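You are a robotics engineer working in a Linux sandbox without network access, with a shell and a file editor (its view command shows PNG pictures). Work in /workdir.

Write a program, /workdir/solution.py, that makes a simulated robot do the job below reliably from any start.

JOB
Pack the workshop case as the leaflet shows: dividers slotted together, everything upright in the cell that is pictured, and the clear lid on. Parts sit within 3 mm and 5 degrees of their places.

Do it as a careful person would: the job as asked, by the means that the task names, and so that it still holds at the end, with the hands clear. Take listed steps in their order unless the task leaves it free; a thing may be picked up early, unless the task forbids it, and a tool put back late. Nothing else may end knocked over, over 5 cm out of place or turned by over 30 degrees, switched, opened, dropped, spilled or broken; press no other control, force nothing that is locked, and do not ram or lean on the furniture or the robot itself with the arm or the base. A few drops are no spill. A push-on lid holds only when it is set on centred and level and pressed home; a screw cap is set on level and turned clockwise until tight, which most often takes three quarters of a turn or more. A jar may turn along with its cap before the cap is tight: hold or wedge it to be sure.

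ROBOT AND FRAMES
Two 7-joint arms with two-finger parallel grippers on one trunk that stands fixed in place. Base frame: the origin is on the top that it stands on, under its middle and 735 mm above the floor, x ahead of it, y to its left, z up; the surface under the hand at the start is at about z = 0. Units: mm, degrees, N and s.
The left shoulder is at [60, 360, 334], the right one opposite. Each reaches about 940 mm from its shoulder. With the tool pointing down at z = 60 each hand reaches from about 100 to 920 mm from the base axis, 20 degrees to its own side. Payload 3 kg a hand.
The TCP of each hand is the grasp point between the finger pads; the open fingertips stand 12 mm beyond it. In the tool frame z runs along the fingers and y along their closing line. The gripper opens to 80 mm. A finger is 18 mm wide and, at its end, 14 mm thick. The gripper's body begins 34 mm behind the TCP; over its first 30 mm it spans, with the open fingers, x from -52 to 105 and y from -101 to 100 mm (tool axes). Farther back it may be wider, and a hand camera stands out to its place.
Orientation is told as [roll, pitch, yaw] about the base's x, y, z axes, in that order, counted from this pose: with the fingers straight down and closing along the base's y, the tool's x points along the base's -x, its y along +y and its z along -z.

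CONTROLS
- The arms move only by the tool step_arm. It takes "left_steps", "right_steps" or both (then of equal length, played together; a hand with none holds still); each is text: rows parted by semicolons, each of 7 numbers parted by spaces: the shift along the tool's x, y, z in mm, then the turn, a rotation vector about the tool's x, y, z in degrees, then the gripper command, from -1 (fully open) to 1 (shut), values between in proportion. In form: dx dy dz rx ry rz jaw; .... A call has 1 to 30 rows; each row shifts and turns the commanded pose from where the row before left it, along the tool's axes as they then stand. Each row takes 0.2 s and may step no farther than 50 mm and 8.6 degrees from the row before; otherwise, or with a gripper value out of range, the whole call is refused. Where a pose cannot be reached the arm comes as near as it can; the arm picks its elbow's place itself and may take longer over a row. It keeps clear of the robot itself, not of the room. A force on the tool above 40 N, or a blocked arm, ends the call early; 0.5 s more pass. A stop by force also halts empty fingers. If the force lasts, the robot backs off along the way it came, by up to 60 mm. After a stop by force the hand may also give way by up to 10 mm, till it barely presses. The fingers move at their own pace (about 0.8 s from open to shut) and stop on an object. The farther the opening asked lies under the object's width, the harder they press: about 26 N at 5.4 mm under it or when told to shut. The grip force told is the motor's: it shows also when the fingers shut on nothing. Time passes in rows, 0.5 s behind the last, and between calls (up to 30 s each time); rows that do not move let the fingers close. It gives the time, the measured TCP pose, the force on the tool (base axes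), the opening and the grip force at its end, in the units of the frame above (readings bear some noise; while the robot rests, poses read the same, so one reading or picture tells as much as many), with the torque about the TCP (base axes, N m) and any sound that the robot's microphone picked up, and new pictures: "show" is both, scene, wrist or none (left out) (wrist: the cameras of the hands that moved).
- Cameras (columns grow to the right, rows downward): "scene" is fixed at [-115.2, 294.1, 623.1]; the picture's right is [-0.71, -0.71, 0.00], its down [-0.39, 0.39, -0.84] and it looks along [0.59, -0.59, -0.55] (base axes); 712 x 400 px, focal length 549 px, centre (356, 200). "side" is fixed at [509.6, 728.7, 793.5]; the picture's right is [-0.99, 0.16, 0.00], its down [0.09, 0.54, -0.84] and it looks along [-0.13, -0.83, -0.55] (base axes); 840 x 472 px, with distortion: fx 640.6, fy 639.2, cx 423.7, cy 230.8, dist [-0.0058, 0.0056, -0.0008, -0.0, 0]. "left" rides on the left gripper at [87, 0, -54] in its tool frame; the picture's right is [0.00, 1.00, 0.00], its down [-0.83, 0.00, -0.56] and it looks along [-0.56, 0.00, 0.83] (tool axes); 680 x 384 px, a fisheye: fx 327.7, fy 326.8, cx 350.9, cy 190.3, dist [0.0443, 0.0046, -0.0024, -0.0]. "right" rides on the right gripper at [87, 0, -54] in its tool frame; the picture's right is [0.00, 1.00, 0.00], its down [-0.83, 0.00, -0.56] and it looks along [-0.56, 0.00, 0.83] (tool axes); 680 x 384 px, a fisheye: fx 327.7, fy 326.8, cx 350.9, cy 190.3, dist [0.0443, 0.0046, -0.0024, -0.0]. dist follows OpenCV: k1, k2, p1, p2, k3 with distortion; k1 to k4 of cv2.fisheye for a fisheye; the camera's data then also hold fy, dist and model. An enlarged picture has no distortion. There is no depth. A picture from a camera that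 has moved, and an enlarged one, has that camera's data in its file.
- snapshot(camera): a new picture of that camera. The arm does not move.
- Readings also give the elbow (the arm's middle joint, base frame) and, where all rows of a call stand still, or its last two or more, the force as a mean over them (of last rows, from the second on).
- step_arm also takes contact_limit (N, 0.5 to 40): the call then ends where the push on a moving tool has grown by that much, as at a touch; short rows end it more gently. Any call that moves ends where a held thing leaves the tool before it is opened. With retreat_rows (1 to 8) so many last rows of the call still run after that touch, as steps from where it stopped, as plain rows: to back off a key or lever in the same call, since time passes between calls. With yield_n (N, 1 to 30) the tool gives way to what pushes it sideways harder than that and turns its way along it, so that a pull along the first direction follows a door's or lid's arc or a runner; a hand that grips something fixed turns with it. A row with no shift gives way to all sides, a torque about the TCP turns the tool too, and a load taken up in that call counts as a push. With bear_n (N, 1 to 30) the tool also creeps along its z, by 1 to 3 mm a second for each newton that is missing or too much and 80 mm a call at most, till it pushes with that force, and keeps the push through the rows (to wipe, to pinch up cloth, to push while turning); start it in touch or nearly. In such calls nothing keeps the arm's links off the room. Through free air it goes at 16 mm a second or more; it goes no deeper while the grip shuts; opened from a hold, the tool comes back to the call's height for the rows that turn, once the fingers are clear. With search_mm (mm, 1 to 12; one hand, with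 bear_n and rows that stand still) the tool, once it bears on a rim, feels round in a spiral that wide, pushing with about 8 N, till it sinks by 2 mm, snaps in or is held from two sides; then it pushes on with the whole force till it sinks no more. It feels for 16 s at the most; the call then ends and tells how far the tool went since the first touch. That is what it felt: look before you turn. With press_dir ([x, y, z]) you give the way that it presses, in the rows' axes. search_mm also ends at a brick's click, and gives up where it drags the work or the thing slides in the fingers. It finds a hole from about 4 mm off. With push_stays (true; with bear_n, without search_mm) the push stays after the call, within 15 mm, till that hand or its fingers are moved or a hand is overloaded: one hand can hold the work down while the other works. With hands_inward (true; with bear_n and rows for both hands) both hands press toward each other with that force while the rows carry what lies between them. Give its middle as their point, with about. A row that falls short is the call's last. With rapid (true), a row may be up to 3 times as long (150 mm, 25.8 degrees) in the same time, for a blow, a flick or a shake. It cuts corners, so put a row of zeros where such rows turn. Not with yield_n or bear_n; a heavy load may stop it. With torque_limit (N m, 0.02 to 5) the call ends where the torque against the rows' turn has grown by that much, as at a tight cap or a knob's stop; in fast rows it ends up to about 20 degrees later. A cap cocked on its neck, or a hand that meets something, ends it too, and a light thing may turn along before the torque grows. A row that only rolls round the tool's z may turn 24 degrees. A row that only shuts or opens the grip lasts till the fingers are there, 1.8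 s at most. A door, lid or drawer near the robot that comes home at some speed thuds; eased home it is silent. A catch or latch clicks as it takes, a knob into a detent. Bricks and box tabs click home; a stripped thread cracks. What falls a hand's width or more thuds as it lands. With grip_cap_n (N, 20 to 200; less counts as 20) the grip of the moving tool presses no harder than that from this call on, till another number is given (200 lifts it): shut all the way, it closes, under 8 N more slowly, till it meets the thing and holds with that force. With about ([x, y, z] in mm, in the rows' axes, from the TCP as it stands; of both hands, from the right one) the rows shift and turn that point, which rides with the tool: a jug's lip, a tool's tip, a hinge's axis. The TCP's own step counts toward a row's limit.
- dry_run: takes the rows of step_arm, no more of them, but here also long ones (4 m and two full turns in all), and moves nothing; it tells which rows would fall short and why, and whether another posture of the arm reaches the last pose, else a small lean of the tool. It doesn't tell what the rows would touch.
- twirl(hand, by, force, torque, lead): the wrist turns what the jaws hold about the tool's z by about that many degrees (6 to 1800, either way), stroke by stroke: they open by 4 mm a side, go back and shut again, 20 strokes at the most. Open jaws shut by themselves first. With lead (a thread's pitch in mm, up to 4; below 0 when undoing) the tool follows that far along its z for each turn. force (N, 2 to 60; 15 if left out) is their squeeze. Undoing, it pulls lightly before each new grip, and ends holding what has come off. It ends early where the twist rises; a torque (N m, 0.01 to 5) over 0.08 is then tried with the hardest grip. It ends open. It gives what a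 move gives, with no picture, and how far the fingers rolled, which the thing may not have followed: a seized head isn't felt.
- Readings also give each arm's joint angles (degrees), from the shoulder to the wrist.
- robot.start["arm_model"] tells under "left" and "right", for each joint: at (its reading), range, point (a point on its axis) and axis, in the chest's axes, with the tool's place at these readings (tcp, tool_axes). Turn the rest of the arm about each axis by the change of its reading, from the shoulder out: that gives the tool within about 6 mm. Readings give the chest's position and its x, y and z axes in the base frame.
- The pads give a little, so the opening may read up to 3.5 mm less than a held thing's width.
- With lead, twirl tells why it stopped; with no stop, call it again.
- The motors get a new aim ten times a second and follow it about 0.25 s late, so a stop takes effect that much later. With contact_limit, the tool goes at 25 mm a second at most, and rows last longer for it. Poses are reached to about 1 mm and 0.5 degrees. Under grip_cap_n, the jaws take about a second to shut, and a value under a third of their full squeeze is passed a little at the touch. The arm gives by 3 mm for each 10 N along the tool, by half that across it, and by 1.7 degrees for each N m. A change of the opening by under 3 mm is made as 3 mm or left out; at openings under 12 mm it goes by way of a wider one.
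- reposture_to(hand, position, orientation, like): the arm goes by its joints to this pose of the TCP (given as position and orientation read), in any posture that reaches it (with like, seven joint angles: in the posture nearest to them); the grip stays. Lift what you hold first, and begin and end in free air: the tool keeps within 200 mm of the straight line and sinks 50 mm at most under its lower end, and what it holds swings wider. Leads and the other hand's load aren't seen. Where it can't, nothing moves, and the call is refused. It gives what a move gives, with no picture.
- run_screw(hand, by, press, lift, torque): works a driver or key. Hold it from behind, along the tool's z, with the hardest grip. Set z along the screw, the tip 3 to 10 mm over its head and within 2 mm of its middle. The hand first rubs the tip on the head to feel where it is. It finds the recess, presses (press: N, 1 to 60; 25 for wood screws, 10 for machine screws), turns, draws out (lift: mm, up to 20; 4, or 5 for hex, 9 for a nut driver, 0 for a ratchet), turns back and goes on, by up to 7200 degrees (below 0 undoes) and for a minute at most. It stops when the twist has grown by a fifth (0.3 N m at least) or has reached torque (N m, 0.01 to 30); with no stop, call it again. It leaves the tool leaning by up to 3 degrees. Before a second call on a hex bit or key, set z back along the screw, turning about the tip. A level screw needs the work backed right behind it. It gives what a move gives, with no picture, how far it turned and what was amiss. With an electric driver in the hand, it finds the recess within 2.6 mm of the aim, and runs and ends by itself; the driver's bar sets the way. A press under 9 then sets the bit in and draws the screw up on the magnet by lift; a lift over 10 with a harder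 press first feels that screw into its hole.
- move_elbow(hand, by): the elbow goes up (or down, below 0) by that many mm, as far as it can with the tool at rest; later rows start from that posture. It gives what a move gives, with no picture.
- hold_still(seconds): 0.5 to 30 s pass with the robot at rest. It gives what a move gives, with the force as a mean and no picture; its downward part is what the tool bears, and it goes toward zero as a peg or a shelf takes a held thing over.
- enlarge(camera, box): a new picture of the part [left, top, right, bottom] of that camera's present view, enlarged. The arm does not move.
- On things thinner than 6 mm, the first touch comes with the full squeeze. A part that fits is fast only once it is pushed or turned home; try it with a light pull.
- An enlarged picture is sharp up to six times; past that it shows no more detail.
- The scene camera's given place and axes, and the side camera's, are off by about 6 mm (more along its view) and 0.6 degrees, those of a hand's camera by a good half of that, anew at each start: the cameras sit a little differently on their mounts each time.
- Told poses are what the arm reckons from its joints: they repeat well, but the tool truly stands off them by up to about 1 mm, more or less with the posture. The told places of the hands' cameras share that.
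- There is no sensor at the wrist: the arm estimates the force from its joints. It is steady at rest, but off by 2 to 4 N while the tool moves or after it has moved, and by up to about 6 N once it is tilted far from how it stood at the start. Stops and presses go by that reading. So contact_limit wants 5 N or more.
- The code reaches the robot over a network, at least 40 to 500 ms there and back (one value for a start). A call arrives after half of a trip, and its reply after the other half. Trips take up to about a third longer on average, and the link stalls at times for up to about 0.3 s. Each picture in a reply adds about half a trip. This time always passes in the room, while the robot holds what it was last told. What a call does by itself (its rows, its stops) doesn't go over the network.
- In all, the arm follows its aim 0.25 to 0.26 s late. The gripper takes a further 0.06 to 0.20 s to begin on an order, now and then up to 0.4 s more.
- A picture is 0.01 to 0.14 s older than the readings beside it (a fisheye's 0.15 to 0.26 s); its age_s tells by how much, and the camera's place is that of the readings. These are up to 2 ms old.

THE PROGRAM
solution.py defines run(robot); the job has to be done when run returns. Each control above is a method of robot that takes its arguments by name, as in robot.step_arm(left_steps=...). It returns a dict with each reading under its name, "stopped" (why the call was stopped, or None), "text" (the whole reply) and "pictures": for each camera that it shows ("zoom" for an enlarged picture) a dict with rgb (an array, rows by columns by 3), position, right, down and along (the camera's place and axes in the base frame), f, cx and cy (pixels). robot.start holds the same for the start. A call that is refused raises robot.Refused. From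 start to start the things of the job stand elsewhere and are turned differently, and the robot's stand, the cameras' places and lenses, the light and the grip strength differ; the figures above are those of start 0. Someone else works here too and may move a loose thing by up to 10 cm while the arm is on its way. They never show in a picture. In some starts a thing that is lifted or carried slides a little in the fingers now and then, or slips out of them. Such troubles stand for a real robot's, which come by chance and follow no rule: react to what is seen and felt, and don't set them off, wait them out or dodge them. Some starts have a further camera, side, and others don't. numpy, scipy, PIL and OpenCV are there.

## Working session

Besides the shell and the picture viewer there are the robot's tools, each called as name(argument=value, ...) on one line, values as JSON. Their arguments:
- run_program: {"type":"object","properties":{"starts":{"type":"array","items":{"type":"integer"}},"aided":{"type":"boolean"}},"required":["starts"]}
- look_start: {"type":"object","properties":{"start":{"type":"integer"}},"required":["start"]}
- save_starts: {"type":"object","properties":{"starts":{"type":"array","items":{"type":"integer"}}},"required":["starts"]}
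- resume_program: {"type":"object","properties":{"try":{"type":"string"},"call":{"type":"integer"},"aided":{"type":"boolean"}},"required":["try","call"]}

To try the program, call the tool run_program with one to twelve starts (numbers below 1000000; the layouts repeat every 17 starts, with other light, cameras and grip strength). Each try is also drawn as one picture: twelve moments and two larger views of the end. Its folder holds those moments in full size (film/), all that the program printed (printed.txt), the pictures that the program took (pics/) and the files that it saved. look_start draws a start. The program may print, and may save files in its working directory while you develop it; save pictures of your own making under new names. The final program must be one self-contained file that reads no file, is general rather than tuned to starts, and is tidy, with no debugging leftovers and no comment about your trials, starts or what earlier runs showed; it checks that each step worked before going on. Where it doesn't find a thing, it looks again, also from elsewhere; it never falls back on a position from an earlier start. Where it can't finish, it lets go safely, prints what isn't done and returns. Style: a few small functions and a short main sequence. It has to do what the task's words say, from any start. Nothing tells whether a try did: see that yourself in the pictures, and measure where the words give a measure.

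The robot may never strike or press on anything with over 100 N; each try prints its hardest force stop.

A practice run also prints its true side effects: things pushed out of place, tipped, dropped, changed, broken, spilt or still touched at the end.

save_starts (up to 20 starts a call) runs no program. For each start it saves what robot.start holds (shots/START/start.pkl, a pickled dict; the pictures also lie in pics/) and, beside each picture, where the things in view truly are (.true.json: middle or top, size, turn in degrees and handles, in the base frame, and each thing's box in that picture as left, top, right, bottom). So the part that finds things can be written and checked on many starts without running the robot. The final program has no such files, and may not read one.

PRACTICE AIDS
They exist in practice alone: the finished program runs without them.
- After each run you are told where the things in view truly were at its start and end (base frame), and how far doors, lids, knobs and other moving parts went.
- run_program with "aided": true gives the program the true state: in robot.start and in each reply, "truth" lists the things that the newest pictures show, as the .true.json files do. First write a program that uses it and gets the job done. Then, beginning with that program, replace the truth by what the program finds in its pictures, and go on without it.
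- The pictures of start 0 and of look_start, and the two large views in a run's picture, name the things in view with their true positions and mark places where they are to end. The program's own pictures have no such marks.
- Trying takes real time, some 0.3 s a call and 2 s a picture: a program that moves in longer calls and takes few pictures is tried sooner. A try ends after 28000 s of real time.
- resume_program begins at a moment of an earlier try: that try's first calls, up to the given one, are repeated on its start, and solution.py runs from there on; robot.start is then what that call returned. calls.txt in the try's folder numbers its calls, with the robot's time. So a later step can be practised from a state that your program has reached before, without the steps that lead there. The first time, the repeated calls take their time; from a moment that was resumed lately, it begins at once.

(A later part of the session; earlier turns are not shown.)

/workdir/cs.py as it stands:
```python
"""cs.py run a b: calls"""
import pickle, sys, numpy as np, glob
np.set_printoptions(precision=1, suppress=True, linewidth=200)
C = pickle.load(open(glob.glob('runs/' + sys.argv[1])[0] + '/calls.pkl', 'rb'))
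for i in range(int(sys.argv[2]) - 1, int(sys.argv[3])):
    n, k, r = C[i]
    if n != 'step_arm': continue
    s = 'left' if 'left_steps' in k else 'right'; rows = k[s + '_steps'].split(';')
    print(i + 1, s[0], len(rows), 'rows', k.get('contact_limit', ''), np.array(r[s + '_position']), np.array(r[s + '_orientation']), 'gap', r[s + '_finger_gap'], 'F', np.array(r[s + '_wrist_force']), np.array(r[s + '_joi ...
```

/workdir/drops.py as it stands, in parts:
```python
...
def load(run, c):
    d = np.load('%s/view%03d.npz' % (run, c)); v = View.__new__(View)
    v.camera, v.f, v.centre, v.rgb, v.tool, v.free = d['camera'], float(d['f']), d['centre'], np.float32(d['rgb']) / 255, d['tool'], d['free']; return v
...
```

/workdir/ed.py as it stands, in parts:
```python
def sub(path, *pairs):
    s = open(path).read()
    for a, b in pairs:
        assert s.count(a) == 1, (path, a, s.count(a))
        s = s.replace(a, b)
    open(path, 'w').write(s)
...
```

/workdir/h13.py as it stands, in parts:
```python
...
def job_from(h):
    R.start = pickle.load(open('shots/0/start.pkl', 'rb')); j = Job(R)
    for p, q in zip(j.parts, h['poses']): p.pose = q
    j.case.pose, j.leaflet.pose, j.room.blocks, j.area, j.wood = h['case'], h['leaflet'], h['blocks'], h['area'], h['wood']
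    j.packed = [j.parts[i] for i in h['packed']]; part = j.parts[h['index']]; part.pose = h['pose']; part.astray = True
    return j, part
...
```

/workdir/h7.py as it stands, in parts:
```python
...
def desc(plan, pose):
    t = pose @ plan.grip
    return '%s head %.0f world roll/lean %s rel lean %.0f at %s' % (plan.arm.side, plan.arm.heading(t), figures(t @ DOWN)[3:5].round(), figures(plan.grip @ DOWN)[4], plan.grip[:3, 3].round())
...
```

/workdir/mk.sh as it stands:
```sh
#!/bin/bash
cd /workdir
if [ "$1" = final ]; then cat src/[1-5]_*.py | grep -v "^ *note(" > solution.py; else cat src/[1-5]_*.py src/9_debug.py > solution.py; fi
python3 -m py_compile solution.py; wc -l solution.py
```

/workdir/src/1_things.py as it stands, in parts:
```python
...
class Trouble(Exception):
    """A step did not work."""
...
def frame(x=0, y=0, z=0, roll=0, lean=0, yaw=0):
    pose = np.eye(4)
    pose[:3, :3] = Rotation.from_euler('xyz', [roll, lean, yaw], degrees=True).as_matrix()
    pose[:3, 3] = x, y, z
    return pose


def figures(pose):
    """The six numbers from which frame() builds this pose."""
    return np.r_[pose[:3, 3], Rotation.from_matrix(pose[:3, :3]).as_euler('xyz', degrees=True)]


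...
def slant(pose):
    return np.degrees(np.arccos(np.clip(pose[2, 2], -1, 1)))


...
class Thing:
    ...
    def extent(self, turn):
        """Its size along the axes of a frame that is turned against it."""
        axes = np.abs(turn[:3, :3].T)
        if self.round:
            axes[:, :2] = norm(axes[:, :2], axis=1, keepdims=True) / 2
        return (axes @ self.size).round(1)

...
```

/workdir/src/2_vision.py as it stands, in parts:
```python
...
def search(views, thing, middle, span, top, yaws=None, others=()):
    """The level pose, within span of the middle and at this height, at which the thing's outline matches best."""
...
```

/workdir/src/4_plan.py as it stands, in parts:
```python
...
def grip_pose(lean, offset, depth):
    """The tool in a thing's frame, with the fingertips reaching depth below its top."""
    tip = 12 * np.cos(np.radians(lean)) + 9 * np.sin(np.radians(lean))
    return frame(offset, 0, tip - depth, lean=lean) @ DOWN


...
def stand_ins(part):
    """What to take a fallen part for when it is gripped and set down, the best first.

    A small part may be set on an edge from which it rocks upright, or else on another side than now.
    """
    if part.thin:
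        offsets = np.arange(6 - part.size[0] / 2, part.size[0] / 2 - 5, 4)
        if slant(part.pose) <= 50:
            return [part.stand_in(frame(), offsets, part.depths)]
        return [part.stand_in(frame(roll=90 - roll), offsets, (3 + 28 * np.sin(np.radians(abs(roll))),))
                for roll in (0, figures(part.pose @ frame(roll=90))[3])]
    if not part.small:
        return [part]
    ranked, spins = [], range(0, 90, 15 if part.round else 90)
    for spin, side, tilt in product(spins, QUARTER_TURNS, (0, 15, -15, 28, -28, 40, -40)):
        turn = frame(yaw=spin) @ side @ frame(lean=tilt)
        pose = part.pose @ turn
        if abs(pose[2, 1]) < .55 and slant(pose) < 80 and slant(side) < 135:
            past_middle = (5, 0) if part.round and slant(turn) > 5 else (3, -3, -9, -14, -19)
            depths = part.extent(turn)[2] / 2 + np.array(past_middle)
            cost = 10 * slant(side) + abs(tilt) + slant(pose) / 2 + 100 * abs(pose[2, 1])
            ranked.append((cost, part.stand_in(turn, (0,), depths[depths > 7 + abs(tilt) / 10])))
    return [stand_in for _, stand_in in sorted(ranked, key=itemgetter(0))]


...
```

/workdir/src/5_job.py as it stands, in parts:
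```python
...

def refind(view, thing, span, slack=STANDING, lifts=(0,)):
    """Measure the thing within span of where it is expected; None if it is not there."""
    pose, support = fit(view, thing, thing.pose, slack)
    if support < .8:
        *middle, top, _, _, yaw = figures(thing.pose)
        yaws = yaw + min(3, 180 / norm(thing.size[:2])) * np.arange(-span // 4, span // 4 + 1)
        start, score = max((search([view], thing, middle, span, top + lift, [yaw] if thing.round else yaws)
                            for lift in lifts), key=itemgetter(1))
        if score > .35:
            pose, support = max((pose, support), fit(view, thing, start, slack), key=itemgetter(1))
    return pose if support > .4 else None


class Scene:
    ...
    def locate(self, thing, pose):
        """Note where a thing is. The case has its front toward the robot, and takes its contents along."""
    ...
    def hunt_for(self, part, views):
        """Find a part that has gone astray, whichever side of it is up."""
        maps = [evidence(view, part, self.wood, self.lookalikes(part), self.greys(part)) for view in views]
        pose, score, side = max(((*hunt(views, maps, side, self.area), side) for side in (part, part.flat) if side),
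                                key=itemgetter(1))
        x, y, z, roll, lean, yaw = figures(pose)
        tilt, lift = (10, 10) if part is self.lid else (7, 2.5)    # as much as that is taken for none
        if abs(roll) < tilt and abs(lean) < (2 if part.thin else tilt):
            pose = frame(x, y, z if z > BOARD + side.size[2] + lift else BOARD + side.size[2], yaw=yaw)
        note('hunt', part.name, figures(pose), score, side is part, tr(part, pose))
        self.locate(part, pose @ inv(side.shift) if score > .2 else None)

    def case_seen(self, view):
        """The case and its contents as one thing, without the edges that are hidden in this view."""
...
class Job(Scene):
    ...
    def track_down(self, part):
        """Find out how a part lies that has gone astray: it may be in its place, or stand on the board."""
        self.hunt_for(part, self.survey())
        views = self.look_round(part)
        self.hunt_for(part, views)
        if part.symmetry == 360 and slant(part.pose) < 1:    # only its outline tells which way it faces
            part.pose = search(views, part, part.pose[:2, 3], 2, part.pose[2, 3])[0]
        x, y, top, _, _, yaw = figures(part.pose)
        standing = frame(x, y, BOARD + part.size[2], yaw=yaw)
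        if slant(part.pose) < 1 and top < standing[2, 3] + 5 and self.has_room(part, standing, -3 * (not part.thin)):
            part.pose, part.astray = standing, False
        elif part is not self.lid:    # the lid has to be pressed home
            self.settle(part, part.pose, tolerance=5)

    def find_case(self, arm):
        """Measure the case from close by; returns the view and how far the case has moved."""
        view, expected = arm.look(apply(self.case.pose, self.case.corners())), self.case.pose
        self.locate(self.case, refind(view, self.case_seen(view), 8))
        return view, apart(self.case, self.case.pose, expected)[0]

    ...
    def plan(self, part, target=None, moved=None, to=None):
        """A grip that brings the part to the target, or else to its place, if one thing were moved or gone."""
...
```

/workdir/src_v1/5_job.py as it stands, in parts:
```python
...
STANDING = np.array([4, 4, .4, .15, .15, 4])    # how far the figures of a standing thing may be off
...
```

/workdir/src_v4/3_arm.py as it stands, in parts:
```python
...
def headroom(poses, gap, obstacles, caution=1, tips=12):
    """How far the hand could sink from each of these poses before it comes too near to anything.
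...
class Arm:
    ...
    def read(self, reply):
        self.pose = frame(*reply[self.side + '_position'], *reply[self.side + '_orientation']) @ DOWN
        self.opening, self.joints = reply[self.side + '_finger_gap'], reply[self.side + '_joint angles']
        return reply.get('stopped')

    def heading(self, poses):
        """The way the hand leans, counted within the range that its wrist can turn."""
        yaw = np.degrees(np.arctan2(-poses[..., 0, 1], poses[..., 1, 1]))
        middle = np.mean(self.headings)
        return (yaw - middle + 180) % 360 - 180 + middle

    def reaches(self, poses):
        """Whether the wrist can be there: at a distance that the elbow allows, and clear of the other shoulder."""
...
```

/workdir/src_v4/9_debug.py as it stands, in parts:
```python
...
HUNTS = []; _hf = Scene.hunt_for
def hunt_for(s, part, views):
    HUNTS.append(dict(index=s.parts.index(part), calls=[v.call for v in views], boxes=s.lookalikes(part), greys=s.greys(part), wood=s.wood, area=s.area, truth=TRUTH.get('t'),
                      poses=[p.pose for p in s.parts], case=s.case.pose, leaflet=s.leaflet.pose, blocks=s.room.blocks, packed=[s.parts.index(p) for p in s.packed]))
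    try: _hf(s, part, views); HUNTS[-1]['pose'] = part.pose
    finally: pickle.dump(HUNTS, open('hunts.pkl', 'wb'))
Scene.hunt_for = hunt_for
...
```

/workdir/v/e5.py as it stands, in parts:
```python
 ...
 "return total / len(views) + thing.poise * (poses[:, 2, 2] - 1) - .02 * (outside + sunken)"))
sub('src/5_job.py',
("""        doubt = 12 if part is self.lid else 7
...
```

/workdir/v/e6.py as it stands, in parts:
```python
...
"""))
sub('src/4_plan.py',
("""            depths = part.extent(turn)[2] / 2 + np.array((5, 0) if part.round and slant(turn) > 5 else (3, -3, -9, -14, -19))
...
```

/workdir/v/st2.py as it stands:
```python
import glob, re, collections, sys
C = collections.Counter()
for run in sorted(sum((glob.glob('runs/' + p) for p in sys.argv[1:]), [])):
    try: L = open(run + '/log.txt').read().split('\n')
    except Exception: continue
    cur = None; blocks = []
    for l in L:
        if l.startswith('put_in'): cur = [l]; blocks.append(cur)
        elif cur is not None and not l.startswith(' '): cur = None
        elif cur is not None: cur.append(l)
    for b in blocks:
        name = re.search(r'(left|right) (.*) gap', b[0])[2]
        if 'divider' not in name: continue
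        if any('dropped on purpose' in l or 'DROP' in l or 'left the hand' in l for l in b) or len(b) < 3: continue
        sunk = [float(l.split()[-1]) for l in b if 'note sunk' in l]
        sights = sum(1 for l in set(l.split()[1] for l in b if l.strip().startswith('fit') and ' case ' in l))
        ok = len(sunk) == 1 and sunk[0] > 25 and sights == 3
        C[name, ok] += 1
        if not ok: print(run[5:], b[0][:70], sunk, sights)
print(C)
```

```bash
cd /workdir && awk '/^pick.*call 312/{f=1} f' runs/043_start9/log.txt | head -16 | cut -c1-260; python3 cs.py 043_start9 313 322; awk '/^put_in.*call 691/{f=1} f' runs/043_start9/log.txt | head -30 | cut -c1-220
```

```text
pick [call 312 t 464] pin tub right yaw 90 lean 32 off [0.   0.   0.95] twist 0 gap 62
   fit 315 pin tub [ 409.56 -631.83   53.19    0.01    0.02    0.  ] d [ 0.82 -0.74  0.15  0.    0.01 -0.  ] sup 0.64 score 0.00 TRUE [409.0, -632.0] top 53.0 yaw -90.0 tilt 0
   fit 315 pin tub [ 409.56 -631.83   53.2     0.      0.01    0.  ] d [-0.18  0.26  0.16  0.    0.01 -0.  ] sup 0.64 score 0.92 TRUE [409.0, -632.0] top 53.0 yaw -90.0 tilt 0
   !stop call 318 stopped in row 5 (right hand): the force on the tool changed by as much as was asked; the commanded pose now lies on the row's line, as far along as the tool got
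   TROUBLE call 319 something is in the way of the pin tub
survey [call 321 t 479]
     leaflet [ 543. -370.    0.]; case [ 305.7 -367.7  -90.9]; pin tub [ 455.8 -602.8    0. ]; timer [ 327.2 -549.4  -90. ]; red roll [ 409.2 -549.4   -0. ]; magnet t [ 232.7 -100.6    0. ]; green ro [ 242.2 -631.1    0. ]; lid [ 467.  -369.6   89.7] ASTRAY []
pick [call 330 t 492] pin tub right yaw 45 lean 20 off [0.   0.   0.35] twist 0 gap 62
   fit 333 pin tub [ 456.23 -602.45   52.88   -0.05    0.05    0.65] d [ 0.44  0.4  -0.13 -0.05  0.03  0.65] sup 0.57 score 0.00 TRUE [456.0, -603.0] top 53.0 yaw -93.0 tilt 0
   fit 333 pin tub [ 456.23 -602.45   52.88   -0.05    0.03    0.71] d [ 0.44  0.4  -0.14 -0.05  0.03  0.7 ] sup 0.57 score 0.92 TRUE [456.0, -603.0] top 53.0 yaw -93.0 tilt 0
put_in [call 339 t 512] right pin tub gap 48.1 yaw 29 drop 0.0
   fit 343 pin tub [ 278.98 -282.03  116.86   -0.4     0.25  -15.94] d [-0.43  0.46 -0.41 -0.01  0.26  0.  ] sup 0.56 score 0.00 TRUE [278.0, -283.0] top 118.0 yaw -110.0 tilt 1
   fit 343 pin tub [ 278.17 -282.34  109.63   -0.26   -0.16  -15.94] d [-0.16  0.21  0.35 -0.26 -0.16  0.  ] sup 0.44 score 0.56 TRUE [278.0, -283.0] top 118.0 yaw -110.0 tilt 1
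   fit 345 case [ 305.46 -367.61   42.14   -0.11    0.04  -90.92] d [-0.09 -0.25  0.14 -0.11  0.04 -0.05] sup 0.91 score 0.00 TRUE [305.0, -369.0] top 42.0 yaw -91.0 tilt 0
   fit 348 pin tub [ 279.42 -283.37   94.38    0.12    1.11  -15.9 ] d [ 0.67  0.33 -0.58 -0.24  0.81  0.05] sup 0.59 score 0.00 TRUE [278.0, -285.0] top 96.0 yaw -110.0 tilt 0
   fit 348 pin tub [ 278.18 -283.56   95.13   -0.17   -0.38  -15.95] d [ 0.76 -0.88  0.16 -0.17 -0.38  0.  ] sup 0.72 score 0.54 TRUE [278.0, -285.0] top 96.0 yaw -110.0 tilt 0
313 r 17 rows  [ 408.8 -631.   104. ] [ 0.2 32.  90.1] gap 61.6 F [-0.3 -0.6  1.4]  
316 r 1 rows  [ 408.4 -632.1   99.8] [-0.1 32.3 89.9] gap 61.6 F [ 0.2 -1.1  0.7]  
317 r 8 rows 7 [ 410.  -633.1   61.7] [-0.3 31.7 89.8] gap 61.6 F [-0.7 -0.3  1.5]  
318 r 8 rows 7 [ 409.7 -632.6   60.7] [-0.6 32.1 89.5] gap 61.6 F [-0.5 -0.6  1.5]  stopped in row 5 (right hand): the force on the tool changed
319 r 1 rows  [ 409.8 -631.5   99.3] [ 0.6 31.6 90.7] gap 61.6 F [ 0.8 -1.   0.2]  
320 l 1 rows  [399.2 249.5 361.9] [  0.2   0.1 -89.9] gap 14.5 F [-0.8  0.1  0.9]  
321 r 1 rows  [ 408.9 -630.8  139.6] [ 0.6 31.5 90.7] gap 61.6 F [-0.3 -0.9  0.5]  
322 r 17 rows  [ 406.2 -574.   310.1] [-0.5 28.1 -0.5] gap 61.6 F [ 0.8 -1.9  0.3]  
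put_in [call 691 t 1093] left lid gap 13.9 yaw -271 drop 0.0
   fit 695 lid [ 305.97 -367.78  128.7     0.25   -0.48   89.22] d [-0.23 -0.06 -0.04 -0.06  0.03  0.03] sup 0.63 score 0.00 TRUE [306.0, -367.0] top 130.0 yaw -91.0 tilt 0
   fit 695 lid [ 305.88 -367.64  128.66    0.07   -0.37   89.2 ] d [-0.09  0.03 -0.09  0.07 -0.37  0.  ] sup 0.61 score 0.43 TRUE [306.0, -367.0] top 130.0 yaw -91.0 tilt 0
   fit 697 case [ 304.99 -368.87   42.06   -0.21    0.18  -91.05] d [ 1.58 -0.53  0.06 -0.21  0.18 -0.05] sup 0.40 score 0.00 TRUE [305.0, -369.0] top 42.0 yaw -91.0 tilt 0
   TROUBLE call 697 the case is not where it was looked for
survey [call 699 t 1101]
     leaflet [ 543. -370.    0.]; case [ 305.9 -367.7  -91. ]; lid [ 448.9 -369.7   88.7] ASTRAY []
put_in [call 710 t 1119] left lid gap 13.9 yaw -271 drop 0.0
   fit 715 lid [ 306.34 -367.57  129.03    0.1     0.05   89.26] d [-0.01 -0.18 -0.28 -0.05  0.03  0.  ] sup 0.61 score 0.00 TRUE [306.0, -367.0] top 130.0 yaw -91.0 tilt 0
   fit 715 lid [ 306.3  -367.52  129.01    0.02    0.08   89.25] d [ 1.04 -0.12 -0.3   0.02  0.08 -0.01] sup 0.61 score 0.46 TRUE [306.0, -367.0] top 130.0 yaw -91.0 tilt 0
   fit 717 case [ 305.11 -369.07   41.76   -0.2     0.22  -91.04] d [ 1.4  -0.72 -0.24 -0.2   0.22 -0.07] sup 0.40 score 0.00 TRUE [305.0, -369.0] top 42.0 yaw -91.0 tilt 0
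   TROUBLE call 717 the case is not where it was looked for
survey [call 719 t 1136]
     leaflet [ 543. -370.    0.]; case [ 305.5 -367.9  -91. ]; lid [ 448.9 -369.7   88.7] ASTRAY []
put_in [call 729 t 1153] left lid gap 13.9 yaw -271 drop 0.0
   fit 734 lid [ 305.59 -367.99  129.98    0.43   -0.     89.43] d [ 0.18  0.37  0.25 -0.05 -0.05  0.01] sup 0.61 score 0.00 TRUE [306.0, -368.0] top 131.0 yaw -90.0 tilt 0
   fit 734 lid [ 305.52 -368.28  129.57    0.05   -0.03   89.48] d [-0.12  0.43 -0.16  0.05 -0.03  0.72] sup 0.73 score 0.48 TRUE [306.0, -368.0] top 131.0 yaw -90.0 tilt 0
   fit 736 case [ 305.17 -368.77   41.94   -0.2     0.22  -91.1 ] d [ 0.9  -0.36 -0.06 -0.2   0.22 -0.13] sup 0.46 score 0.00 TRUE [305.0, -369.0] top 42.0 yaw -91.0 tilt 0
   fit 739 lid [ 305.36 -368.72  106.92    0.11   -0.23   88.67] d [-0.12 -0.25  0.05  0.06  0.01  0.08] sup 0.74 score 0.25 TRUE [305.0, -368.0] top 108.0 yaw -91.0 tilt 0
   fit 739 lid [ 305.36 -368.68  106.88    0.06   -0.18   88.64] d [-0.08 -0.25  0.01  0.06 -0.18  0.72] sup 0.74 score 0.40 TRUE [305.0, -368.0] top 108.0 yaw -91.0 tilt 0
   fit 741 case [ 304.94 -368.96   42.05   -0.25    0.28  -91.04] d [ 0.2  -0.23  0.05 -0.25  0.28  0.07] sup 0.49 score 0.00 TRUE [305.0, -369.0] top 42.0 yaw -91.0 tilt 0
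   !stop call 743 stopped in row 5 (left hand): the force on the tool changed by as much as was asked; the commanded pose now lies on the row's line, as far along as the tool got
   note left [-0.51 -0.32 -0.32 -0.14  0.15 -0.19] 0.0
   fit 749 lid [ 305.13 -369.3    90.54    0.13   -0.19   88.7 ] d [-0.1   0.02 -0.51 -0.12  0.09 -0.1 ] sup 0.76 score 0.20 TRUE [305.0, -369.0] top 91.0 yaw -91.0 tilt 0
   fit 749 lid [ 305.13 -369.3    90.55    0.13   -0.19   88.7 ] d [-0.1   0.02 -0.51  0.13 -0.19 -0.1 ] sup 0.76 score 0.64 TRUE [305.0, -369.0] top 91.0 yaw -91.0 tilt 0
   note result [ 0.1  -0.02 -0.26  0.83]
PACKED lid
END t 1192.1 calls 752 real 1379
```

```bash
cd /workdir && grep -h -B1 "in the way of" runs/03[1-9]*/log.txt runs/04*/log.txt | grep -c TROUBLE; for f in runs/03[19]*/log.txt runs/04[013]*/log.txt; do grep -H "TROUBLE" $f | grep -v "dropped on purpose" | sed -E 's/runs.//; s/.log.txt: +TROUBLE call//' ; done | grep -v "not where it was looked" | head -50
```

```text
7
039_start201 283 the blue cube has left the hand
039_start204 268 the blue cube has left the hand
039_start204 479 the fingers did not close on the green roll
039_start204 522 the right arm did not get where it should: stopped in row 2 (right hand): the held thing left the tool; the commanded pose is now the measured one
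039_start204 525 the green roll has left the hand
039_start205 329 the timer has left the hand
039_start210 102 the long divider does not go in
041_start1 117 the short divider has left the hand
041_start1 158 the short divider has left the hand
041_start1 661 no grip brings the short divider to its place
041_start2 187 the pink cube has left the hand
041_start7 337 the right arm did not get where it should: stopped in row 3 (right hand): the held thing left the tool; the commanded pose is now the measured one
041_start7 340 the pin tub has left the hand
041_start7 625 the right arm did not get where it should: stopped in row 2 (right hand): the held thing left the tool; the commanded pose is now the measured one
041_start7 628 the red roll has left the hand
041_start7 1017 something is in the way where the lid was to stand
041_start9 338 the pin tub has left the hand
041_start9 418 something is in the way where the pin tub was to stand
043_start5 710 the lid has been moved
043_start9 319 something is in the way of the pin tub
```

```bash
cd /workdir && cat > v/sup.py <<'EOF'
import glob, re, sys, collections
import numpy as np
S = collections.defaultdict(list)
for g in sys.argv[1:]:
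  for run in sorted(glob.glob('runs/' + g)):
    try: L = open(run + '/log.txt').read().split('\n')
    except Exception: continue
    act = ''; best = {}
    for l in L:
        m = re.match(r'(\w+) \[call \d+ t \d+\] ?(.*)', l)
        if m:
            w = m[2].split(' gap')[0].split(' yaw')[0]
            act = m[1] + ' ' + re.sub(r'(pink|yellow|green|blue) cube', 'cube', w)
            if 'lid' in w and 'yaw' in l: act += ' ' + str(int(round(float(re.search(r'yaw (\S+)', l)[1]) / 90) * 90))
        m = re.match(r' +fit (\d+) (.*?) \[.* sup (\S+) score', l)
        if m:
            k = (m[1], act, re.sub(r'(pink|yellow|green|blue) cube', 'cube', m[2]))
            best[k] = max(best.get(k, 0), float(m[3]))
    for (c, a, n), s in best.items(): S[a, n].append((s, run[5:], c))
for k, v in sorted(S.items()):
    v.sort(); s = np.array([x[0] for x in v])
    print('%-32s %-14s n %3d min %.2f p10 %.2f med %.2f' % (*k, len(s), s.min(), np.percentile(s, 10), np.median(s)), [(a, b[-8:], c) for a, b, c in v[:3] if a < .47])
EOF
python3 v/sup.py '039*' '043*'
```

```text
calibrate left None              case           n  54 min 0.82 p10 0.90 med 0.98 []
calibrate left None              long divider   n  18 min 0.98 p10 1.00 med 1.00 []
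draw_case right None             case           n   6 min 0.98 p10 0.98 med 0.98 []
pick cube right                  cube           n  94 min 0.00 p10 0.50 med 0.78 [(0, 'start202', '245'), (0, 'start203', '243'), (0, 'start209', '190')]
pick green roll right            green roll     n  22 min 0.02 p10 0.63 med 0.83 [(0.02, 'start208', '389')]
pick lid left -270               lid            n  20 min 0.62 p10 0.73 med 0.83 []
pick long divider left           long divider   n   1 min 1.00 p10 1.00 med 1.00 []
pick magnet tub right            magnet tub     n  15 min 0.50 p10 0.55 med 0.79 []
pick pin tub right               pin tub        n  19 min 0.57 p10 0.64 med 0.82 []
pick red roll right              red roll       n  21 min 0.67 p10 0.69 med 0.73 []
pick short divider right         short divider  n  54 min 1.00 p10 1.00 med 1.00 []
pick timer right                 timer          n  22 min 0.08 p10 1.00 med 1.00 [(0.08, '3_start5', '312')]
put_in left lid -270             case           n  32 min 0.40 p10 0.50 med 0.64 [(0.4, '3_start9', '697'), (0.4, '3_start9', '717'), (0.46, '3_start9', '736')]
put_in left lid -270             lid            n  47 min 0.57 p10 0.61 med 0.78 []
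put_in left long divider         case           n  66 min 0.84 p10 0.86 med 0.89 []
put_in left long divider         long divider   n  66 min 0.43 p10 0.58 med 0.90 [(0.43, 'start207', '47')]
put_in right cube                case           n 220 min 0.73 p10 0.82 med 0.92 []
put_in right cube                cube           n 220 min 0.50 p10 0.67 med 0.84 []
put_in right green roll          case           n  42 min 0.63 p10 0.65 med 0.81 []
put_in right green roll          green roll     n  42 min 0.65 p10 0.69 med 0.83 []
put_in right magnet tub          case           n  45 min 0.80 p10 0.83 med 0.91 []
put_in right magnet tub          magnet tub     n  45 min 0.57 p10 0.63 med 0.75 []
put_in right pin tub             case           n  54 min 0.77 p10 0.84 med 0.91 []
put_in right pin tub             pin tub        n  54 min 0.56 p10 0.64 med 0.77 []
put_in right red roll            case           n  45 min 0.65 p10 0.76 med 0.90 []
put_in right red roll            red roll       n  45 min 0.61 p10 0.66 med 0.73 []
put_in right short divider       case           n 164 min 0.78 p10 0.96 med 0.99 []
put_in right short divider       short divider  n 164 min 0.29 p10 0.50 med 0.88 [(0.29, '3_start1', '160'), (0.29, '3_start1', '89')]
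put_in right timer               case           n  51 min 0.64 p10 0.78 med 0.85 []
put_in right timer               timer          n  51 min 0.96 p10 0.96 med 0.98 []
```

```bash
cd /workdir && cat ov.py | head -40; python3 ov.py 043_start9 v/a.png 697 715 741 700
```

```text
"""ov.py run out call... : views with fitted outlines"""
import sys, pickle, numpy as np, cv2, glob
exec(open('src/1_things.py').read() + open('src/2_vision.py').read())
run = glob.glob('runs/%s*' % sys.argv[1])[0]; log = pickle.load(open(run + '/log.pkl', 'rb'))
things = {t.name: t for t in [make_case()] + make_parts()}
def load(run, c):
    d = np.load('%s/view%03d.npz' % (run, c)); v = View.__new__(View)
    v.camera, v.f, v.centre, v.rgb, v.tool = d['camera'], float(d['f']), d['centre'], np.float32(d['rgb']) / 255, d['tool']; v.free = d['free'] if 'free' in d else np.pad(np.ones((168, 168), bool), 1); return v
ims = []
for c in map(int, sys.argv[3:]):
    v = load(run, c); im = np.uint8((v.rgb / max(v.rgb.mean() * 2.2, .3)).clip(0, 1) ** .8 * 255).copy()
    for r in log:
        if r['call'] == c:
            for p in v.project(apply(r['pose'], things[r['name']].edges[:, :3]))[0]:
                if v.shows(p): cv2.circle(im, (int(p[0] + .5), int(p[1] + .5)), 1, (255, 0, 0) if r['name'] == 'case' else (0, 255, 0), -1)
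    cv2.putText(im, str(c), (5, 20), 0, .7, (255, 255, 0), 2); ims.append(im)
n = 1 if len(ims) == 1 else 2 if len(ims) < 5 else 3 if len(ims) < 10 else 4
while len(ims) % n: ims.append(ims[0] * 0)
im = np.vstack([np.hstack(ims[i:i + n]) for i in range(0, len(ims), n)])
if n > 2: im = cv2.resize(im, None, fx=2.1 / n, fy=2.1 / n, interpolation=cv2.INTER_AREA)
cv2.imwrite(sys.argv[2], im[..., ::-1])Traceback (most recent call last):
  File "/workdir/ov.py", line 11, in <module>
    v = load(run, c); im = np.uint8((v.rgb / max(v.rgb.mean() * 2.2, .3)).clip(0, 1) ** .8 * 255).copy()
  File "/workdir/ov.py", line 7, in load
    d = np.load('%s/view%03d.npz' % (run, c)); v = View.__new__(View)
    fid = stack.enter_context(open(os.fspath(file), "rb"))
                              ~~~~^^^^^^^^^^^^^^^^^^^^^^^
FileNotFoundError: [Errno 2] No such file or directory: 'runs/043_start9/view700.npz'
```

View /workdir/v/a.png

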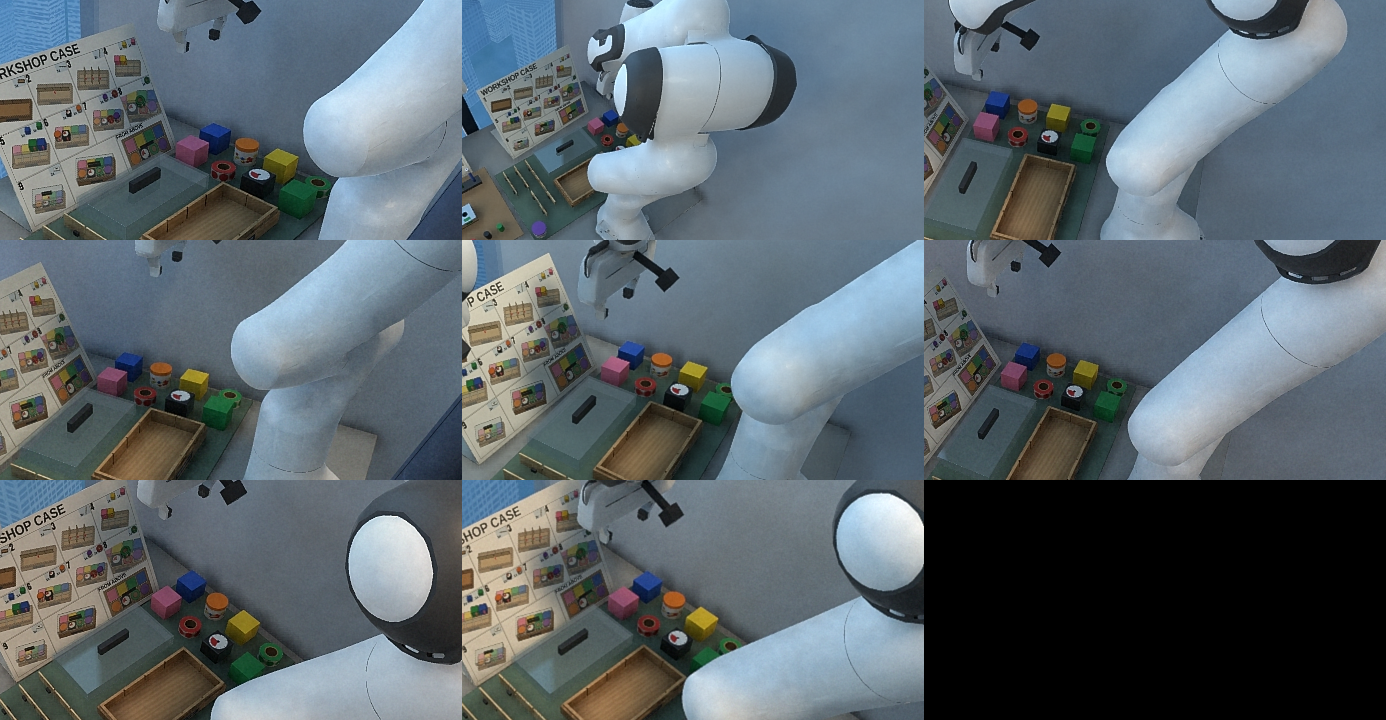

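```bash
cd /workdir && python3 ov.py 043_start9 v/a.png 697 741
```

```text
(no output)
```

View /workdir/v/a.png

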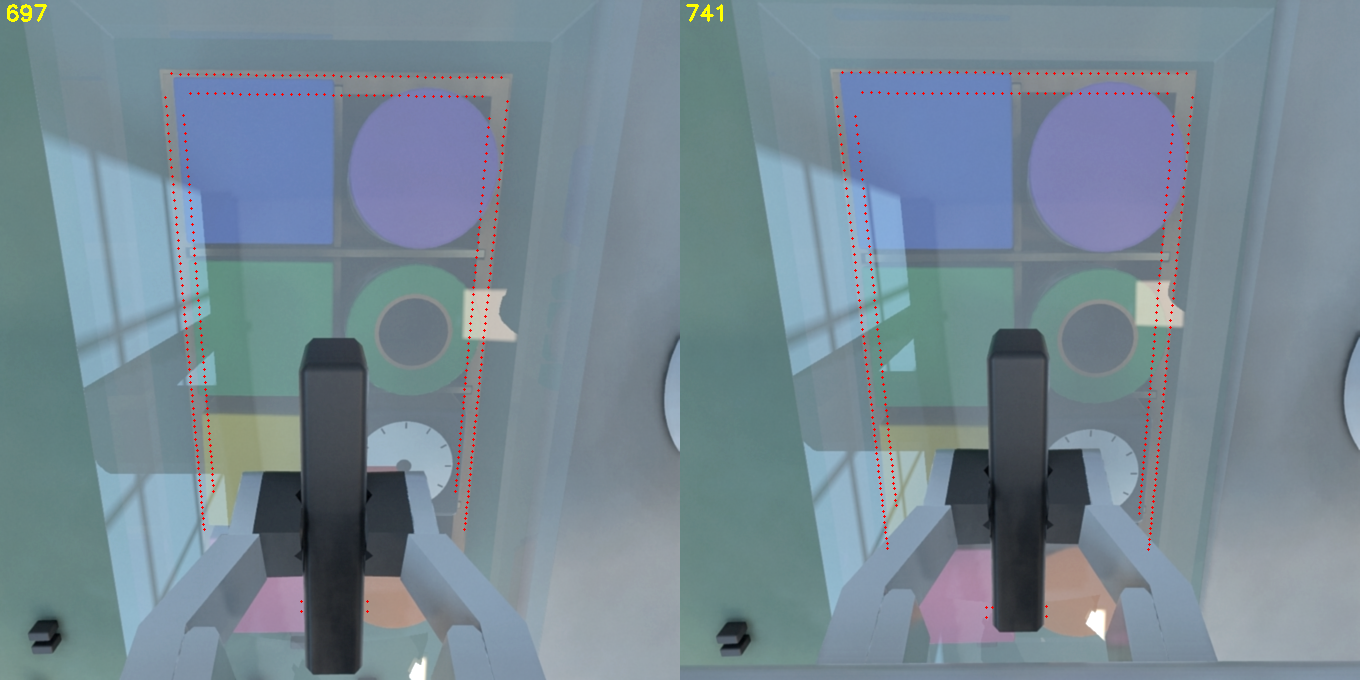

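```bash
cd /workdir && sed -n '/^put_in.*call 8[0-9]/,/^pick/p' runs/043_start1/log.txt | cut -c1-200 | head -30; python3 ov.py 043_start1 v/a.png 89 160; python3 v/st2.py '043*'
```

```text
put_in [call 85 t 174] right short divider gap 2.8 yaw -0 drop 0.0
   fit 89 short divider [ 274.71 -307.78   98.81   -0.19    0.11    0.  ] d [ 0.01 -1.07 -0.37  0.   -0.    0.31] sup 0.00 score 0.00 TRUE [280.0, -307.0] top 103.0 yaw 0.0 tilt 27
   fit 89 short divider [ 281.71 -306.48   99.21   -0.      0.01    1.76] d [-0.99  0.25  0.03 -0.    0.01  0.49] sup 0.29 score 0.42 TRUE [280.0, -307.0] top 103.0 yaw 0.0 tilt 27
   fit 91 case [ 274.86 -364.06   42.11   -0.3     0.01  -90.16] d [ 1.23  0.65  0.11 -0.3   0.01  0.14] sup 0.97 score 0.00 TRUE [275.0, -363.0] top 42.0 yaw -90.0 tilt 0
   !stop call 94 stopped in row 16 (right hand): the force on the tool changed by as much as was asked; the commanded pose now lies on the row's line, as far along as the tool got
   fit 98 short divider [ 271.95 -308.16   98.81   -0.1     0.41   -0.26] d [-2.74 -0.88 -0.99 -0.    0.11 -0.1 ] sup 0.90 score 0.00 TRUE [272.0, -307.0] top 100.0 yaw 0.0 tilt 0
   fit 100 case [ 274.38 -361.73   42.15   -0.34    0.04  -90.24] d [-2.33 -0.48  0.15 -0.34  0.04 -0.08] sup 0.94 score 0.00 TRUE [274.0, -361.0] top 42.0 yaw -90.0 tilt 0
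   fit 103 short divider [ 274.46 -306.45   78.28    0.29    0.3    -0.26] d [-0.28 -0.2   0.13  0.   -0.02  0.02] sup 0.90 score 0.00 TRUE [274.0, -305.0] top 79.0 yaw 0.0 tilt 1
   fit 105 case [ 274.48 -362.11   42.44   -0.39    0.06  -90.22] d [ 0.38  0.1   0.44 -0.39  0.06  0.02] sup 0.98 score 0.00 TRUE [274.0, -361.0] top 42.0 yaw -90.0 tilt 0
   !stop call 108 stopped in row 7 (right hand): the force on the tool changed by as much as was asked; the commanded pose now lies on the row's line, as far along as the tool got
   note rim [ 0.6  -3.72 27.07 -0.16  0.21 -0.03]
   !stop call 111 stopped in row 11 (right hand): the force on the tool changed by as much as was asked; the commanded pose now lies on the row's line, as far along as the tool got
   note sunk 28.1
   fit 116 case [ 274.97 -361.99   42.07   -0.42    0.04  -90.02] d [-0.12  0.5   0.07 -0.42  0.04  0.2 ] sup 0.98 score 0.00 TRUE [275.0, -361.0] top 42.0 yaw -90.0 tilt 0
   fit 116 short divider [ 275.57 -305.54   41.04    0.07    0.67    0.  ] d [ 0.59  0.44 -1.06  0.04  0.26 -0.2 ] sup 1.00 score 0.00 TRUE [275.0, -304.0] top 42.0 yaw 0.0 tilt 0
   note result [0.59 0.45 0.02 1.32]
PACKED short divider
pick [call 116 t 219] short divider right yaw 1 lean 16 off [30.    0.   -1.98] twist 0 gap 15
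043_start1 put_in [call 85 t 174] right short divider gap 2.8 yaw -0 drop 0.0 [28.1] 4
043_start1 put_in [call 156 t 281] right short divider gap 2.6 yaw -0 drop 0.0 [28.6] 4
Counter({('short divider', True): 16, ('long divider', True): 6, ('short divider', False): 2})
```

View /workdir/v/a.png

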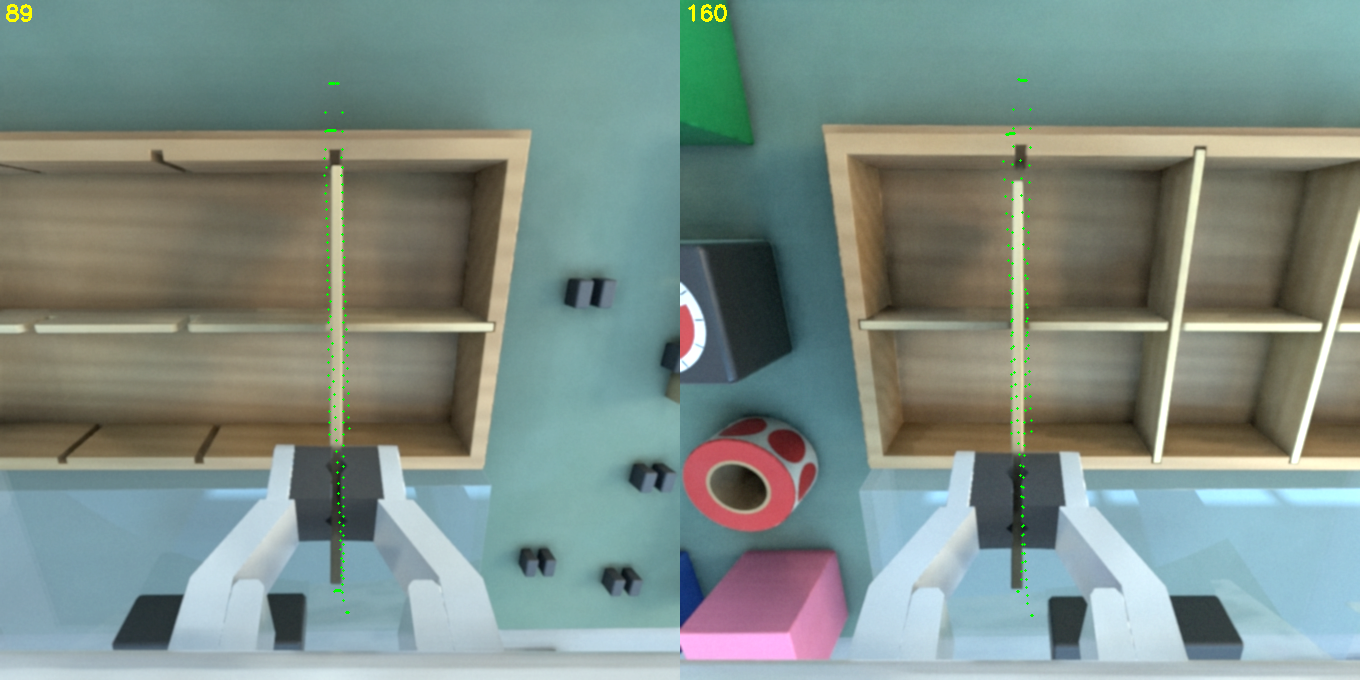

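```bash
cd /workdir && cat > v/e7.py <<'EOF'
import sys; sys.path.insert(0, '/workdir')
from ed import *
sub('src/4_plan.py',
("""            past_middle = (5, 0) if part.round and slant(turn) > 5 else (3, -3, -9, -14, -19)
            depths = part.extent(turn)[2] / 2 + np.array(past_middle)
""", """            curved = part.round and slant(turn) > 5 and abs(turn[2, 1]) < .5    # where the fingers meet it
            depths = part.extent(turn)[2] / 2 + np.array((5, 0) if curved else (3, -3, -9, -14, -19))
"""))
sub('src/5_job.py',
("def refind(view, thing, span, slack=STANDING, lifts=(0,)):", "def refind(view, thing, span, slack=STANDING, lifts=(0,), least=.4):"),
("    return pose if support > .4 else None", "    return pose if support > least else None"),
("""        self.locate(self.case, refind(view, self.case_seen(view), 8))
""", """        self.locate(self.case, refind(view, self.case_seen(view), 8, least=.25 if arm.load is self.lid else .4))
"""),
("""        \"\"\"Find a part that has gone astray, whichever side of it is up.\"\"\"
""", """        \"\"\"Note where a part that has gone astray most likely lies, with any side up. Returns whether it is seen.\"\"\"
"""),
("""        self.locate(part, pose @ inv(side.shift) if score > .2 else None)
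""", """        part.pose = pose @ inv(side.shift)
        return score > .21
"""),
("""        self.hunt_for(part, views)
        if part.symmetry""", """        if not self.hunt_for(part, views):
            raise Trouble(f'the {part.name} is nowhere to be seen')
        if part.symmetry"""))
sub('src/9_debug.py', ("    try: _hf(s, part, views); HUNTS[-1]['pose'] = part.pose\n", "    try: ok = _hf(s, part, views); HUNTS[-1]['pose'] = part.pose; return ok\n"))
EOF
python3 v/e7.py && ./mk.sh && cat h13.py && time python3 h13.py '043_start[17]' 1 3 5
```

```text
1499 solution.py
"""h13.py run k... : replay rescue planning from hunts.pkl"""
from drops import *
from h7 import desc, R
def job_from(h):
    R.start = pickle.load(open('shots/0/start.pkl', 'rb')); j = Job(R)
    for p, q in zip(j.parts, h['poses']): p.pose = q
    j.case.pose, j.leaflet.pose, j.room.blocks, j.area, j.wood = h['case'], h['leaflet'], h['blocks'], h['area'], h['wood']
    j.packed = [j.parts[i] for i in h['packed']]; part = j.parts[h['index']]; part.pose = h['pose']; part.astray = True
    return j, part
class Done(Exception): pass
def show(j, part):
    t0 = time.time(); print(part.name, figures(part.box(part.pose)[0]), 'slant %.0f' % slant(part.pose), end=': ')
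    if plan := part.thin and slant(part.pose) <= 50 and j.plan(part): print('direct', desc(plan, part.pose), end='')
    elif plans := part.thin and j.plan_handover(part): print('handover', desc(plans[0], part.pose @ part.flat.shift), end='')
    elif m := j.plan_rescue(part): print('move %.0f' % slant(m[0].shift), desc(m[1], m[0].pose), 'to', figures(m[2])[[0, 1, 5]].round(), end='')
    else:
        def stop(arm, goal, *a): print('nudge from', arm.side, figures(goal @ DOWN), end=''); raise Done
        j.use = lambda a: None; old = Arm.travel; Arm.travel = stop
        try: j.nudge(part)
        except Done: pass
        except Trouble: print('NONE', end='')
        Arm.travel = old
    print(' %.1fs' % (time.time() - t0), flush=True)
if __name__ == '__main__':
    for run in sorted(glob.glob('runs/' + sys.argv[1])):
        H = pickle.load(open(run + '/hunts.pkl', 'rb')); print(run)
        for k, h in enumerate(H):
            if k % 2 and 'pose' in h and (len(sys.argv) < 3 or str(k) in sys.argv[2:]): print(k, end=' '); show(*job_from(h))
runs/043_start1
1 red roll [ 245.5 -388.1   38.5   82.5  -77.6    9.4] slant 88: nudge from right [ 219.1 -416.7   96.7    0.    40.   -42.2] 22.2s
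3 red roll [ 252.6 -385.3   39.6   86.2   55.6    0. ] slant 88: nudge from right [ 251.5 -415.5   97.8    0.    32.    -0.4] 23.6s
5 red roll [ 253.6 -378.8   38.7  -90.   -83.6  177.5] slant 90: nudge from right [ 260.1 -411.7   96.6    0.    32.    11.5] 20.4s
runs/043_start7
1 red roll [ 276.1 -395.4   39.4   89.9  -17.8 -145.9] slant 90: move 90 right head 34 world roll/lean [ 0. 31.] rel lean 28 at [0. 0. 4.] to [ 281. -523.   -1.] 4.0s
3 red roll [ 278.5 -390.1   39.7   88.3   18.2   30.5] slant 88: move 90 right head 31 world roll/lean [-2. 32.] rel lean 44 at [0. 0. 4.] to [ 257. -511.  179.] 9.3s
5 red roll [ 280.5 -381.2   39.6   85.    -7.3   29.6] slant 85: move 90 left head 29 world roll/lean [-5. 14.] rel lean 36 at [0. 0. 4.] to [ 221. -247.  -92.] 6.3s
real	1m26.278s
user	1m21.791s
sys	0m4.626s
```

```bash
cd /workdir && sed -i 's/(3, -3, -9, -14, -19)/(3, -3, -9, -14, -17.5)/' src/4_plan.py && ./mk.sh && time python3 h13.py '043_start1' 1 3 5
```

```text
1499 solution.py
runs/043_start1
1 red roll [ 245.5 -388.1   38.5   82.5  -77.6    9.4] slant 88: nudge from right [ 224.4 -418.9   96.7   -0.    36.   -33.9] 22.9s
3 red roll [ 252.6 -385.3   39.6   86.2   55.6    0. ] slant 88: nudge from right [ 211.9 -378.8   97.9   -0.    40.    -8.7] 19.1s
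5 red roll [ 253.6 -378.8   38.7  -90.   -83.6  177.5] slant 90: nudge from right [ 264.9 -412.1   96.6   -0.    32.    19.2] 17.7s
real	1m0.051s
user	0m58.120s
sys	0m2.095s
```

```bash
cd /workdir && cat > v/dbg1.py <<'EOF'
import sys; sys.path.insert(0, '/workdir')
from h13 import *
H = pickle.load(open('runs/043_start1/hunts.pkl', 'rb'))
j, part = job_from(H[1])
print('case', figures(j.case.pose))
for p in j.packed[4:]: print(p.name, figures(p.pose))
n = 0
for s in stand_ins(part):
    if s.size[1] < 30 and slant(s.pose) < 25:
        n += 1
        if n > 4: break
        pl = j.plan(s, s.pose)
        print(s.size, s.depths, figures(s.pose), pl and desc(pl, s.pose))
        obstacles = j.obstacles(part)
        for yaw in (0, 180):
            for lean in (0, 16, 32, 44):
                g = s.pose @ frame(yaw=yaw) @ grip_pose(lean, 0, s.depths[-1])
                print('   ', yaw, lean, 'head %.0f' % j.right.heading(g), j.right.reaches(g), j.left.reaches(g), sorted((round(float(headroom(g, s.width + 6, [o])), 1), o.name) for o in obstacles)[:2])
EOF
python3 v/dbg1.py 2>&1 | head -50
```

```text
case [ 274.2 -364.7   42.7   -0.2    0.1  -90.1]
pink cube [ 301.5 -281.1   60.8    0.1    0.2    0.1]
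yellow cube [ 303.  -336.7   60.7   -0.2    0.1  -90. ]
green cube [ 302.3 -392.9   60.6    0.1    0.2   -0.2]
blue cube [ 302.9 -448.3   60.5   -0.1   -0.2  179.6]
pin tub [ 245.5 -280.5   60.    -0.     0.2  -30.5]
timer [ 245.4 -336.9   54.9   -0.2    0.1  -89.9]
[50. 22. 50.] [28.  22.  16.  11.   7.5] [ 244.3 -387.4   63.4    1.6    2.7 -177.9] None
    0 0 head -178 False False [(-1.6, 'timer'), (10.6, 'short divider')]
    0 16 head -178 False False [(-287.8, 'room'), (-1.5, 'timer')]
    0 32 head -178 False False [(-397.4, 'room'), (-1.3, 'timer')]
    0 44 head -178 False False [(-416.6, 'room'), (-1.1, 'timer')]
    180 0 head 2 False False [(-399.6, 'room'), (-1.6, 'timer')]
    180 16 head 2 False True [(-353.9, 'room'), (-1.0, 'timer')]
    180 32 head 2 False False [(-1.2, 'timer'), (11.1, 'short divider')]
    180 44 head 2 True False [(-1.3, 'timer'), (5.2, 'green cube')]
[50. 22. 50.] [28.  22.  16.  11.   7.5] [ 244.3 -387.4   63.4   -1.6   -2.7    2.1] None
    0 0 head 2 False False [(-399.6, 'room'), (-1.6, 'timer')]
    0 16 head 2 False True [(-353.9, 'room'), (-1.0, 'timer')]
    0 32 head 2 False False [(-1.2, 'timer'), (11.1, 'short divider')]
    0 44 head 2 True False [(-1.3, 'timer'), (5.2, 'green cube')]
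    180 0 head -178 False False [(-1.6, 'timer'), (10.6, 'short divider')]
    180 16 head -178 False False [(-287.8, 'room'), (-1.5, 'timer')]
    180 32 head -178 False False [(-397.4, 'room'), (-1.3, 'timer')]
    180 44 head -178 False False [(-416.6, 'room'), (-1.1, 'timer')]
[50. 22. 50.] [28.  22.  16.  11.   7.5] [ 250.8 -387.2   62.9    1.7  -12.3 -178.3] None
    0 0 head -178 False True [(-3.5, 'timer'), (8.7, 'short divider')]
    0 16 head -178 False False [(-0.5, 'timer'), (11.8, 'short divider')]
    0 32 head -178 False False [(-289.3, 'room'), (-1.3, 'timer')]
    0 44 head -178 False False [(-364.5, 'room'), (-2.0, 'timer')]
    180 0 head 2 False True [(-358.2, 'room'), (-3.5, 'timer')]
    180 16 head 2 False False [(-2.7, 'timer'), (9.5, 'short divider')]
    180 32 head 2 True False [(-1.9, 'timer'), (0.9, 'green cube')]
    180 44 head 2 True False [(-13.3, 'green cube'), (-1.2, 'timer')]
[50. 22. 50.] [28.  22.  16.  11.   7.5] [ 250.8 -387.2   62.9   -1.7   12.3    1.7] None
    0 0 head 2 False True [(-358.2, 'room'), (-3.5, 'timer')]
    0 16 head 2 False False [(-2.7, 'timer'), (9.5, 'short divider')]
    0 32 head 2 True False [(-1.9, 'timer'), (0.9, 'green cube')]
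    0 44 head 2 True False [(-13.3, 'green cube'), (-1.2, 'timer')]
    180 0 head -178 False True [(-3.5, 'timer'), (8.7, 'short divider')]
    180 16 head -178 False False [(-0.5, 'timer'), (11.8, 'short divider')]
    180 32 head -178 False False [(-289.3, 'room'), (-1.3, 'timer')]
    180 44 head -178 False False [(-364.5, 'room'), (-2.0, 'timer')]
```

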